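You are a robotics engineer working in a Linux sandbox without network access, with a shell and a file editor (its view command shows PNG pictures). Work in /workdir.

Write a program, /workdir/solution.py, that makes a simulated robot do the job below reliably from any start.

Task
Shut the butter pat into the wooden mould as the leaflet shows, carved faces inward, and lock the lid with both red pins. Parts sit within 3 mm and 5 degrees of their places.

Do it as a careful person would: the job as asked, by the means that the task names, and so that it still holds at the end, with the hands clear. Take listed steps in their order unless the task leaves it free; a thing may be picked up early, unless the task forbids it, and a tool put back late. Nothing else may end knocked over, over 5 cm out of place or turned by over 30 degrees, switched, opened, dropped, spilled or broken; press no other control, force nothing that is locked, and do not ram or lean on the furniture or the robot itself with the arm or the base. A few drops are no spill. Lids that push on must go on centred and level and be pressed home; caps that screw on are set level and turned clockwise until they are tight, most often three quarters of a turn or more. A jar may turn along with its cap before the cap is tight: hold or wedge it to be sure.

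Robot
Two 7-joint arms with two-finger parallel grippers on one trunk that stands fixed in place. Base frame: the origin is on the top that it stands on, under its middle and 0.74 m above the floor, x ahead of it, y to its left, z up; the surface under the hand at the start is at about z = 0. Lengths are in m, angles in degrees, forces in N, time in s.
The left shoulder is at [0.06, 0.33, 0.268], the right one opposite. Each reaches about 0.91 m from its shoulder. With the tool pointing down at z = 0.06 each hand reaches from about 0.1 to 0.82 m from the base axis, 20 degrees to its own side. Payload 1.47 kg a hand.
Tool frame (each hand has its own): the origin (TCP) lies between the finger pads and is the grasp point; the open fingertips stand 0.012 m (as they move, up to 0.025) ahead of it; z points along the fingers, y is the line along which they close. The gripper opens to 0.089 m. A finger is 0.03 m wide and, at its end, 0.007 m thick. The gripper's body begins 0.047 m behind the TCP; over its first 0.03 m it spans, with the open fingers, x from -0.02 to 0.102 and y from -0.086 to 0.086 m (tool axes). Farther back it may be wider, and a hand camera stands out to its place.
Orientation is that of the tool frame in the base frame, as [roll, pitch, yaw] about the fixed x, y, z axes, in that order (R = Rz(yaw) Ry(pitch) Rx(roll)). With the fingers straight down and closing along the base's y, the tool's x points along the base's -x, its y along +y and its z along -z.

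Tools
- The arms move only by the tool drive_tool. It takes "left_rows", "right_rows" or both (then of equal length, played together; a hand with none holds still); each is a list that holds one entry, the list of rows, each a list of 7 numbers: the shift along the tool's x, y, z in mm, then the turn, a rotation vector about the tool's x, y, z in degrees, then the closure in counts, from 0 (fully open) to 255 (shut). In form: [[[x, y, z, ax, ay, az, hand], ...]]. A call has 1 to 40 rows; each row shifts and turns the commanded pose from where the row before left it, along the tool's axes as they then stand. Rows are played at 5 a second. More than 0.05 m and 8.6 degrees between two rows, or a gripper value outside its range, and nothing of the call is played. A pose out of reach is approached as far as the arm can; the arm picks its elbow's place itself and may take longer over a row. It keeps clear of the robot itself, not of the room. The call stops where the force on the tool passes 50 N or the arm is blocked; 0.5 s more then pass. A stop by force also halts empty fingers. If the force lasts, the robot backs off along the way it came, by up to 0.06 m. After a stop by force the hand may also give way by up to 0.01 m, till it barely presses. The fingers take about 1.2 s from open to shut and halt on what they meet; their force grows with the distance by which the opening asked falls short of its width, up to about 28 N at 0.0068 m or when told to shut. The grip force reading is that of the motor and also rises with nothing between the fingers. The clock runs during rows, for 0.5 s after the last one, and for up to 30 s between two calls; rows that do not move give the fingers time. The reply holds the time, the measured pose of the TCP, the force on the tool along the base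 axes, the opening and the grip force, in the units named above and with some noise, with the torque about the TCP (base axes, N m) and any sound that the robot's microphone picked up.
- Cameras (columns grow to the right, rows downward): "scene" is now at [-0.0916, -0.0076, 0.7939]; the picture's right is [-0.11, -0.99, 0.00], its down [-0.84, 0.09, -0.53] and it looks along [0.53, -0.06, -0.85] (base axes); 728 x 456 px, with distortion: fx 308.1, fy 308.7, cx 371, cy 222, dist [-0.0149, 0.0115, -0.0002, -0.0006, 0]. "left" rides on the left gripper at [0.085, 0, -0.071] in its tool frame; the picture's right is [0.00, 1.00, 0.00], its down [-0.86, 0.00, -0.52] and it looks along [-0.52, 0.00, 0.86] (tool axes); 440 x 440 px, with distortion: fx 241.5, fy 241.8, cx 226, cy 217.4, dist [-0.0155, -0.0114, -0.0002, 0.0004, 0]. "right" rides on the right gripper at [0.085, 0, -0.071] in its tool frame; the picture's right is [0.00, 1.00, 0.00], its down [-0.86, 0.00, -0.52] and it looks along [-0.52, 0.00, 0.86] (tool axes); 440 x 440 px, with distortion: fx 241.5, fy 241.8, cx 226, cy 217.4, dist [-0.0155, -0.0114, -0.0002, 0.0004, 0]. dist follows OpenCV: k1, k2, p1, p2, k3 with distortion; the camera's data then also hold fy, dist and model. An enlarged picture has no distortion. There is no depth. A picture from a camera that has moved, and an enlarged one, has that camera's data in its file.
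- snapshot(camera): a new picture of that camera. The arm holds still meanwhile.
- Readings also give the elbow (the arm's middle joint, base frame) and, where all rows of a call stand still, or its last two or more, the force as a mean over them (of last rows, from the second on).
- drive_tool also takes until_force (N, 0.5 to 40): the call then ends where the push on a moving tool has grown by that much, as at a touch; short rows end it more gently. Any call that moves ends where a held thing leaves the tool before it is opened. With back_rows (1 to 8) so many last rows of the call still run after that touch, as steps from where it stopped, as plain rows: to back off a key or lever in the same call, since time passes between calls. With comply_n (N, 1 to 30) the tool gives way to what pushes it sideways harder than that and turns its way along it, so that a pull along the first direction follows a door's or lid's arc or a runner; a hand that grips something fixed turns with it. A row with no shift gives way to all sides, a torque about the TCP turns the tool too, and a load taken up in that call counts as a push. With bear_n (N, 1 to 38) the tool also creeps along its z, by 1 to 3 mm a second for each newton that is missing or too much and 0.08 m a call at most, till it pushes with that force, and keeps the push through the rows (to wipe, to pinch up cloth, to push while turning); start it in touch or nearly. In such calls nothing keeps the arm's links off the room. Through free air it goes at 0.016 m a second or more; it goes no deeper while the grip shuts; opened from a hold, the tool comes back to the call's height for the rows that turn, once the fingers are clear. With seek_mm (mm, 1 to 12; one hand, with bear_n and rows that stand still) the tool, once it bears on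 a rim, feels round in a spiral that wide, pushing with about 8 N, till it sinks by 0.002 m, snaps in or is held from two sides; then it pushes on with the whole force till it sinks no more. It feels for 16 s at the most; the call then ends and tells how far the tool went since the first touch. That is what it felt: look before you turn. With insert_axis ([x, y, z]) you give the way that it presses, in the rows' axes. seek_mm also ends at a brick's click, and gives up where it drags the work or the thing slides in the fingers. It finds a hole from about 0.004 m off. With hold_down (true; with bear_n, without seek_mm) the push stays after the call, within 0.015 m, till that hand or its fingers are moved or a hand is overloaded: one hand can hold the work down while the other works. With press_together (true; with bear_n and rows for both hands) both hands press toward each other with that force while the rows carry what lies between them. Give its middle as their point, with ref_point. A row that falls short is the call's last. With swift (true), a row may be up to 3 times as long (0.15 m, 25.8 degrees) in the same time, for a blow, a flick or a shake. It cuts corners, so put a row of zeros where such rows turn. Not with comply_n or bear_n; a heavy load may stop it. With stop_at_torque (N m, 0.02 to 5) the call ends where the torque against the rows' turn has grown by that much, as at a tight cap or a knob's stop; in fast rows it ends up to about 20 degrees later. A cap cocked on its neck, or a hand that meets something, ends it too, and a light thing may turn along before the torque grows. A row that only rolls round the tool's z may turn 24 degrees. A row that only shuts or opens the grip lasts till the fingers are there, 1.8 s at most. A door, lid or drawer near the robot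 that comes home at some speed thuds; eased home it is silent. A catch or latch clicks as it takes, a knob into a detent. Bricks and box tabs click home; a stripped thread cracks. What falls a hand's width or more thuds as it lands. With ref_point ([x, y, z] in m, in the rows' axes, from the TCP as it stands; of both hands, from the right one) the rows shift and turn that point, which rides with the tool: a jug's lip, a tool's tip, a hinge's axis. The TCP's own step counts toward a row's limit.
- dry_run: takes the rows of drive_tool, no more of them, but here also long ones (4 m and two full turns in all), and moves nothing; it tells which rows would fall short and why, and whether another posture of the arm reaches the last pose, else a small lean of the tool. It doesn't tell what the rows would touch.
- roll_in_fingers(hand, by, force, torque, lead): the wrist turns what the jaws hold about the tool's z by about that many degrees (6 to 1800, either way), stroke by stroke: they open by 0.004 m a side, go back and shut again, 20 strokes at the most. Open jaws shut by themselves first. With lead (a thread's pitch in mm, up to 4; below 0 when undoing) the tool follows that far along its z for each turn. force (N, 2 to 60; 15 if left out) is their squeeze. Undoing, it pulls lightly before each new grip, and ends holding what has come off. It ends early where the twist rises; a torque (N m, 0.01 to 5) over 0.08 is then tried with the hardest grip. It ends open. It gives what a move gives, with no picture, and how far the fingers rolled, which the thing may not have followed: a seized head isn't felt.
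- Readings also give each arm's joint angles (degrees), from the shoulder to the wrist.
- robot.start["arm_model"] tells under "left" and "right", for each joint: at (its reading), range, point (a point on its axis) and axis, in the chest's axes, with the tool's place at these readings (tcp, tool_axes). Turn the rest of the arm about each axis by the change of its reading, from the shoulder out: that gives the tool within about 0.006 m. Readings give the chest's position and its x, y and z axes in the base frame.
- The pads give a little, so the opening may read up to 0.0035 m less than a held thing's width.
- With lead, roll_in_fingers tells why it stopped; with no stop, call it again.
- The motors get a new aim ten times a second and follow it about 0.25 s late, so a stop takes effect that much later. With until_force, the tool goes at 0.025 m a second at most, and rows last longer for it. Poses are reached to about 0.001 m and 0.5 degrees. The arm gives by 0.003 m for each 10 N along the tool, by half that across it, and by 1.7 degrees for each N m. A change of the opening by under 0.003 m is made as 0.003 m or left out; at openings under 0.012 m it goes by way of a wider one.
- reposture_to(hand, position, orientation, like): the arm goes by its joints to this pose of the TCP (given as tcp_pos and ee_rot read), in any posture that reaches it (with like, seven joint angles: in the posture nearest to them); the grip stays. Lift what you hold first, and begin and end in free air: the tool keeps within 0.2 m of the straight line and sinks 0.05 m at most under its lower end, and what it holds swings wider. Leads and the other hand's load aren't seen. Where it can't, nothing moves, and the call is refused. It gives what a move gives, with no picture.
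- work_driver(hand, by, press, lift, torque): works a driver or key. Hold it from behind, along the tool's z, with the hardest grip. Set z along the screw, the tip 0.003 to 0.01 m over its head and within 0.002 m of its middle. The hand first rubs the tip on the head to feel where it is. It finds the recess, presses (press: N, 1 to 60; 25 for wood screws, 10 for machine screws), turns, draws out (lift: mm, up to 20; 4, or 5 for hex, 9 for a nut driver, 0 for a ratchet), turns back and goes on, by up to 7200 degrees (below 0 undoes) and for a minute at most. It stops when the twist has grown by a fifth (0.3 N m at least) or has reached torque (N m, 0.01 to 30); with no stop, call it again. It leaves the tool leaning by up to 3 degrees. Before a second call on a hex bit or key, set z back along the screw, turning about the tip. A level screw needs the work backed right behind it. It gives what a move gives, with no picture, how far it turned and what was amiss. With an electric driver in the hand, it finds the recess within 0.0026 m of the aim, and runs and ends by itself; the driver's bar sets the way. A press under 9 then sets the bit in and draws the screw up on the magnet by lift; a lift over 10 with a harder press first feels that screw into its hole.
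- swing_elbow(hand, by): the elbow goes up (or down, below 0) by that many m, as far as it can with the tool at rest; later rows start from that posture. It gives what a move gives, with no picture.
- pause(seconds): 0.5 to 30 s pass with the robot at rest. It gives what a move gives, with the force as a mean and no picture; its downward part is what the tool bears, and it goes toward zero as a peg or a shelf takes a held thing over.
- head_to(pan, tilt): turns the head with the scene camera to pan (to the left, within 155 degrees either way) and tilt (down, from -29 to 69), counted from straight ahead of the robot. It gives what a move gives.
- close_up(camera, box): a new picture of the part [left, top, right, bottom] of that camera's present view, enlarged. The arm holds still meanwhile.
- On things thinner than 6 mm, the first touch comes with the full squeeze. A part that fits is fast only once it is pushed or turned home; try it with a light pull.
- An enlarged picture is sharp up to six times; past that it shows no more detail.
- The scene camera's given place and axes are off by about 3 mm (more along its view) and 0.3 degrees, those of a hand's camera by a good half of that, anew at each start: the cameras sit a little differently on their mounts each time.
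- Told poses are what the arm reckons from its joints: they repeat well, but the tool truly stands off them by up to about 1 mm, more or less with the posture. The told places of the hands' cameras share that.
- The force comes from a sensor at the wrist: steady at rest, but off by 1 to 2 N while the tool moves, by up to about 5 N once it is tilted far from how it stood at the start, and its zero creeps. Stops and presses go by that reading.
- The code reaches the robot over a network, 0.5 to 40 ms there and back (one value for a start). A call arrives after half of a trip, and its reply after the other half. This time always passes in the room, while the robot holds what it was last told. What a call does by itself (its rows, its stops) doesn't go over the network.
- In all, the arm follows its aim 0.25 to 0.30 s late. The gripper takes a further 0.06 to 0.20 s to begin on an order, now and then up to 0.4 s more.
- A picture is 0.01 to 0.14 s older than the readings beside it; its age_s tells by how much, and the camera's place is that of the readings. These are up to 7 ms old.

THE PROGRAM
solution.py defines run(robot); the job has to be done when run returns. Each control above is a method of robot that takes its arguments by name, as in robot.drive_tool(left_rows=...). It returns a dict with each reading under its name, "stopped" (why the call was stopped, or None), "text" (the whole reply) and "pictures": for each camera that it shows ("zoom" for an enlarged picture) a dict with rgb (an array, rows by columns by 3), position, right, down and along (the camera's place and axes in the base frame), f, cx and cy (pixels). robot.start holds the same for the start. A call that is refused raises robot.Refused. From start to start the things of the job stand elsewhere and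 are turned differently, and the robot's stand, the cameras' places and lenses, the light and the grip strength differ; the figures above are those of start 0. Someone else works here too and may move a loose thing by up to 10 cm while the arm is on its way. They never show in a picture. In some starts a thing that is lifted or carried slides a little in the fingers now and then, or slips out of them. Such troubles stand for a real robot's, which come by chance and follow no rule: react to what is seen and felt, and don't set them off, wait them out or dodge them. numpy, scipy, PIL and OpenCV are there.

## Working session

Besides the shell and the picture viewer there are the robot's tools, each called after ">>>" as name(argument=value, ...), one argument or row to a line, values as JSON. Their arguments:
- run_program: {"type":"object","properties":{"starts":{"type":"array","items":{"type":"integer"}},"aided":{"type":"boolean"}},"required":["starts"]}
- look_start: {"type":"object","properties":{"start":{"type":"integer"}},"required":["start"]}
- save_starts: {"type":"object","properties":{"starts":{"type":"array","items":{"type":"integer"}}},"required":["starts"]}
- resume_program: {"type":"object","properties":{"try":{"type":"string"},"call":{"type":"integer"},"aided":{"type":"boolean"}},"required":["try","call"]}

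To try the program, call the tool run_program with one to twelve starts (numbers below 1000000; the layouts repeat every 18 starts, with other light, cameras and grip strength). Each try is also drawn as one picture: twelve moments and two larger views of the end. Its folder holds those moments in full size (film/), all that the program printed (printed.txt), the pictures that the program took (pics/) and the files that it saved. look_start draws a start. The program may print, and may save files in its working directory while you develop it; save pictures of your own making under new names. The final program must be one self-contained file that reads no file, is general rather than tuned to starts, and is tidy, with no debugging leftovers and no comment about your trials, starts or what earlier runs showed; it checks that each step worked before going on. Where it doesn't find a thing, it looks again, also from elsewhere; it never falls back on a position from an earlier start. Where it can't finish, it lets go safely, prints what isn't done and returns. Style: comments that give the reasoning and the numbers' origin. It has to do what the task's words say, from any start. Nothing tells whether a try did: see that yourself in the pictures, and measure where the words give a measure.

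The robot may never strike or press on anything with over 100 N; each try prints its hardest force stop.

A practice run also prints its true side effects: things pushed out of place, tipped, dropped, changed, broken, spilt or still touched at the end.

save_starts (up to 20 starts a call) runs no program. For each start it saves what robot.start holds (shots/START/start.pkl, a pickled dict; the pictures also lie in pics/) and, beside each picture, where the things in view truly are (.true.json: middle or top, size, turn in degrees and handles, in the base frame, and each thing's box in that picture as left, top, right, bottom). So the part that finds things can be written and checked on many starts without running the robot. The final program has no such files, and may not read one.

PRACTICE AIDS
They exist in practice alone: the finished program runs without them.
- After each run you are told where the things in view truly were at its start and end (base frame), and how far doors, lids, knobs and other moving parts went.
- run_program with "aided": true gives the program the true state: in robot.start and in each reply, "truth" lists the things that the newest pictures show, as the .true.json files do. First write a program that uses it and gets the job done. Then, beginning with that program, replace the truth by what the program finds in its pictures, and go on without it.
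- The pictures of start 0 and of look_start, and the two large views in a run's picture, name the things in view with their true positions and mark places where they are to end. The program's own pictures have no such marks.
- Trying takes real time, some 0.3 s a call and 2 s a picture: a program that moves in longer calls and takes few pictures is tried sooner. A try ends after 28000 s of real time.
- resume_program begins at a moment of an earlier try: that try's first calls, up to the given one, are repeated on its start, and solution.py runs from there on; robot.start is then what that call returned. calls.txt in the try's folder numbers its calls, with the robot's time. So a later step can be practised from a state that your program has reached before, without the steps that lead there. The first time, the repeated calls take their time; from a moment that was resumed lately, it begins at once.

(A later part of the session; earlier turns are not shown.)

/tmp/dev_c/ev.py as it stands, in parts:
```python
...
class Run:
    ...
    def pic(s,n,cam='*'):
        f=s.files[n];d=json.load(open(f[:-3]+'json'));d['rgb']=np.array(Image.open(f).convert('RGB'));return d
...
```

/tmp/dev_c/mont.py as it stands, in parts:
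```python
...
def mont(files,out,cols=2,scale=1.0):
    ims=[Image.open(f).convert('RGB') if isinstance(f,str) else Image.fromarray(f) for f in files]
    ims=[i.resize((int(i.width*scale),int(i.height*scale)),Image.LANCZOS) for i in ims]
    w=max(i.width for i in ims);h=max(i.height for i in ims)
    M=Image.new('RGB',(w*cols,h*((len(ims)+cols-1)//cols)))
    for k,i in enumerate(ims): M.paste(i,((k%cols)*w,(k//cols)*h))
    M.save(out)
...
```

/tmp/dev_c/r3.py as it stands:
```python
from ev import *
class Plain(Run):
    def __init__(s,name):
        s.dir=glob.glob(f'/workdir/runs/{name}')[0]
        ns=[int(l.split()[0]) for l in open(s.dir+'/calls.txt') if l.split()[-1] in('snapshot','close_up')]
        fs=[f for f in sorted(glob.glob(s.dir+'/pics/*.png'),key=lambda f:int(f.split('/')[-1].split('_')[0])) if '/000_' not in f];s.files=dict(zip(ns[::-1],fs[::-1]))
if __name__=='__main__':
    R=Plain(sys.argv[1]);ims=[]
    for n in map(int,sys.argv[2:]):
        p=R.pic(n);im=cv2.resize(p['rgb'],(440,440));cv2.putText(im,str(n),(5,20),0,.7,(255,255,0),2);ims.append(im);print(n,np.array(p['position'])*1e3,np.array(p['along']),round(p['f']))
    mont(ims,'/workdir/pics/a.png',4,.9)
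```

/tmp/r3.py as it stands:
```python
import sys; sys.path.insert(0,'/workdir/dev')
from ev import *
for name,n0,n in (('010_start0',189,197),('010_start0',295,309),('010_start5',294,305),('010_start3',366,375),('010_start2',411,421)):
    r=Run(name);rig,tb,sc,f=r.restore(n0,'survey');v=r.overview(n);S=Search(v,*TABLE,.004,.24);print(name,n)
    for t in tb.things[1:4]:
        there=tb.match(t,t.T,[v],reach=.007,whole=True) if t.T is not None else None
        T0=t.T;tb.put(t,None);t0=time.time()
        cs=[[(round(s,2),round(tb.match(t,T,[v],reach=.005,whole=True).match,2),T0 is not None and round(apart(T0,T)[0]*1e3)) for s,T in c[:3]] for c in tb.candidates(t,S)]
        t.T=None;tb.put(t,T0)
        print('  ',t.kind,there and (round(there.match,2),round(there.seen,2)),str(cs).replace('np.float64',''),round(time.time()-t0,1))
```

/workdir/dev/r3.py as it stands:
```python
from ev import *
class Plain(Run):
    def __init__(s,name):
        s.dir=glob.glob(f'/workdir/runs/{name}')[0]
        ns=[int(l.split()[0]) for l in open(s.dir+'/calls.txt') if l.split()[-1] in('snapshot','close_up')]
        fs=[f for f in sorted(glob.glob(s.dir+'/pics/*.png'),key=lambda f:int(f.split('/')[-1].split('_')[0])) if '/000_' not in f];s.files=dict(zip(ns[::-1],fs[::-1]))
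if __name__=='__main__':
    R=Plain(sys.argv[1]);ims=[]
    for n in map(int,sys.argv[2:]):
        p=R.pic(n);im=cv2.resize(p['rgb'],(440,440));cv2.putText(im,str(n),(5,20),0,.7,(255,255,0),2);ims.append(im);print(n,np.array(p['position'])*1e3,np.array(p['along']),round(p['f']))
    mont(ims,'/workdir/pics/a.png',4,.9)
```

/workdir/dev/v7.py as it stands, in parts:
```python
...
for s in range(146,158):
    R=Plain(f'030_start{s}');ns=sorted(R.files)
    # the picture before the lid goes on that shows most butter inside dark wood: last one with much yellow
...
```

```bash
cd /workdir/dev && cat > r4.py <<'E'
from r3 import *
ims=[]
for s,ns in ((146,(295,302,304,387)),(148,(290,292,324,335)),(156,(288,295,297,340))):
    R=Plain(f'030_start{s}')
    for n in ns:
        p=R.pic(n);im=cv2.resize(p['rgb'],(440,440));cv2.putText(im,f'{s}:{n}',(5,20),0,.7,(255,255,0),2);ims.append(im)
mont(ims,'/workdir/pics/butter_check.png',4,.9)
E
python3 r4.py; ls -la /workdir/pics/butter_check.png
```

```text
-rw-r--r-- 1 agent agent 2615815 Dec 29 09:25 /workdir/pics/butter_check.png
```

View /workdir/pics/butter_check.png

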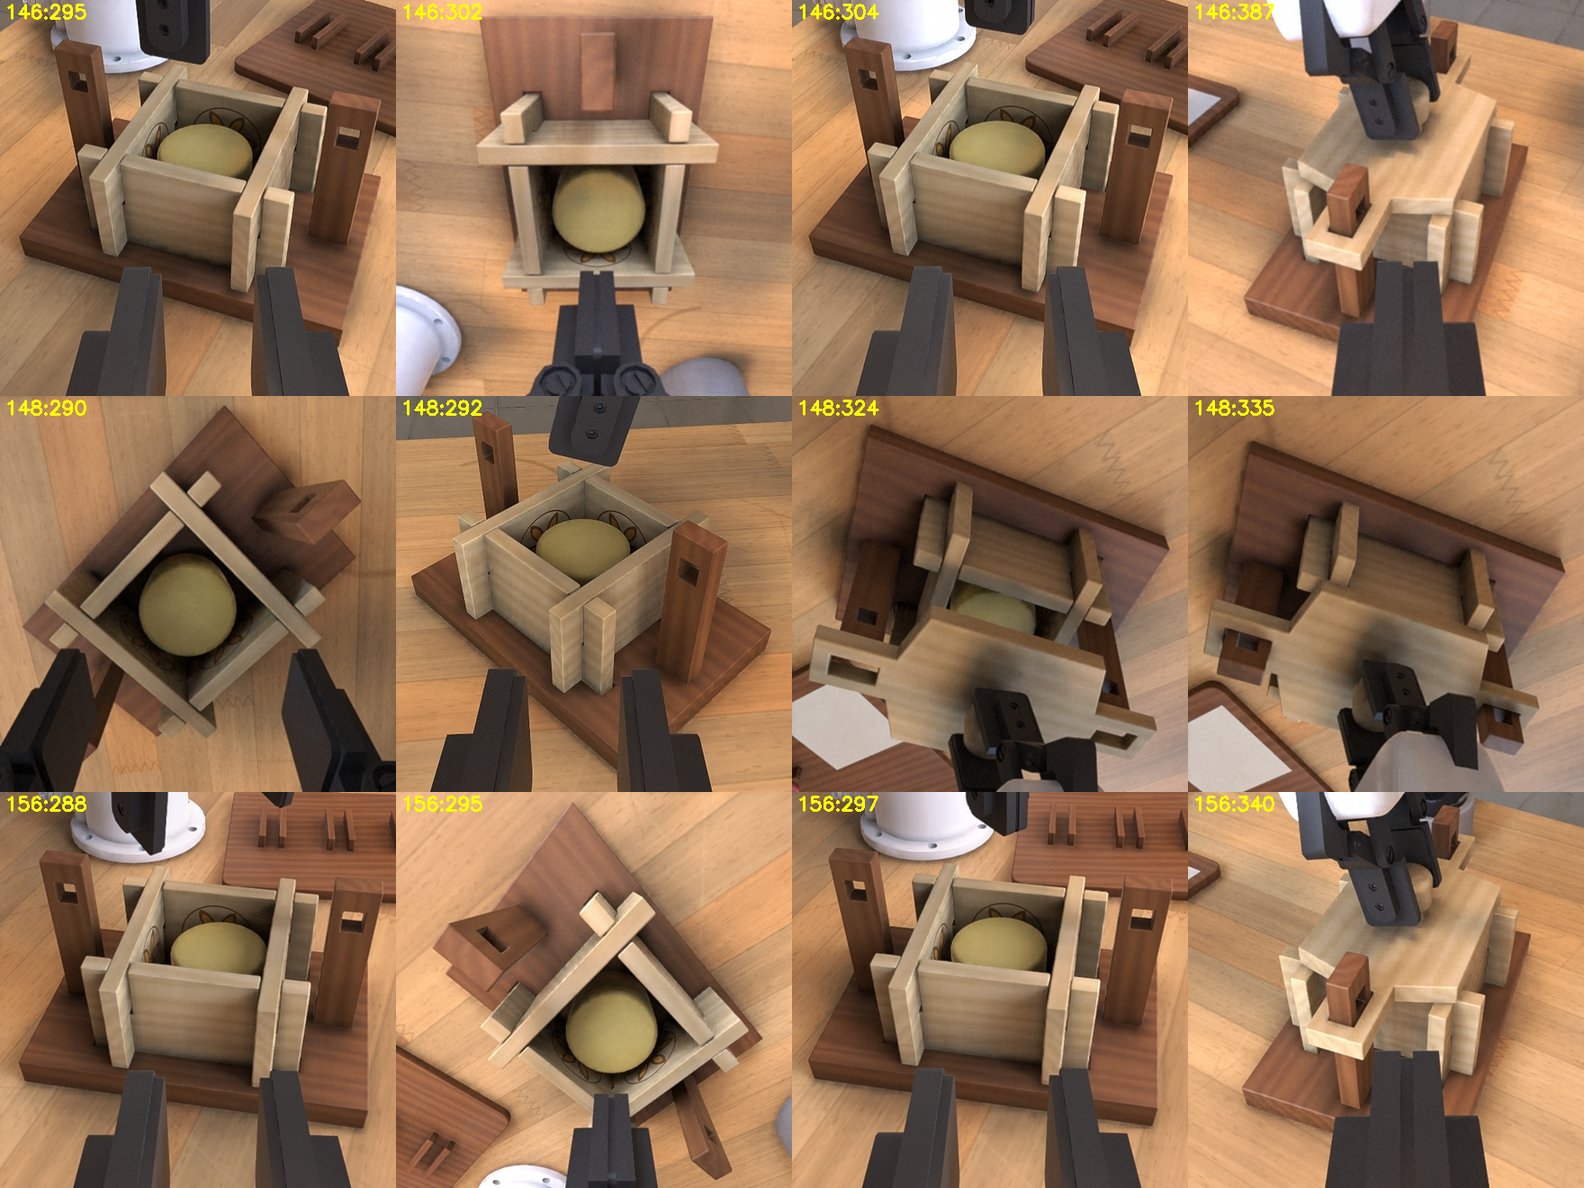

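```bash
cd /workdir && python3 -m py_compile solution.py && echo compiles; grep -nE "open\(|imwrite|imread|np\.save|np\.load|pickle|truth|DEBUG|dbg|TODO|XXX" solution.py; echo ---; grep -niE "trial|earlier run|start [0-9]|\btry [0-9]|run [0-9]" solution.py; echo ---; grep -nE "^(import|from) " solution.py; echo ---; grep -n "print(" solution.py; echo ---; for d in runs/030_start*; do echo "$d: $(tr '\n' ' ' < $d/printed.txt)"; done
```

```text
compiles
---
1655:        """Ways to drag a thing by its top; the shut fingertips start 3 mm over it."""
---
15:import collections
16:import contextlib
17:import functools
18:import itertools
19:import math
21:import cv2
22:import numpy as np
23:from scipy.spatial import ConvexHull, cKDTree
24:from scipy.spatial.transform import Rotation as Rot
---
2371:            print("Done: the mould is shut and locked.")
2374:            print(f"Taking stock again, as {trouble}.")
2376:            print(f"Taking stock again after an error: {error!r}.")
2380:    print(f"Not done: {', '.join(to_do(table)) or 'the last check'}.")
---
runs/030_start146: Taking stock again, as the lid has slipped out. Done: the mould is shut and locked. 
runs/030_start147: Done: the mould is shut and locked. 
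runs/030_start148: Done: the mould is shut and locked. 
runs/030_start149: Taking stock again, as the lid has slipped out. Taking stock again, as the pin has slid too far in the fingers. Done: the mould is shut and locked. 
runs/030_start150: Taking stock again, as the pin has slid too far in the fingers. Done: the mould is shut and locked. 
runs/030_start151: Done: the mould is shut and locked. 
runs/030_start152: Taking stock again, as the left hand was stopped: stopped in row 9 (left hand): the held thing left the tool; the commanded pose is now the measured one. Done: the mould is shut and locked. 
runs/030_start153: Done: the mould is shut and locked. 
runs/030_start154: Taking stock again, as the left hand was stopped: stopped in row 4 (left hand): the held thing left the tool; the commanded pose is now the measured one. Done: the mould is shut and locked. 
runs/030_start155: Done: the mould is shut and locked. 
runs/030_start156: Done: the mould is shut and locked. 
runs/030_start157: Taking stock again, as the left hand was stopped: stopped in row 5 (left hand): the held thing left the tool; the commanded pose is now the measured one. Done: the mould is shut and locked. 
```

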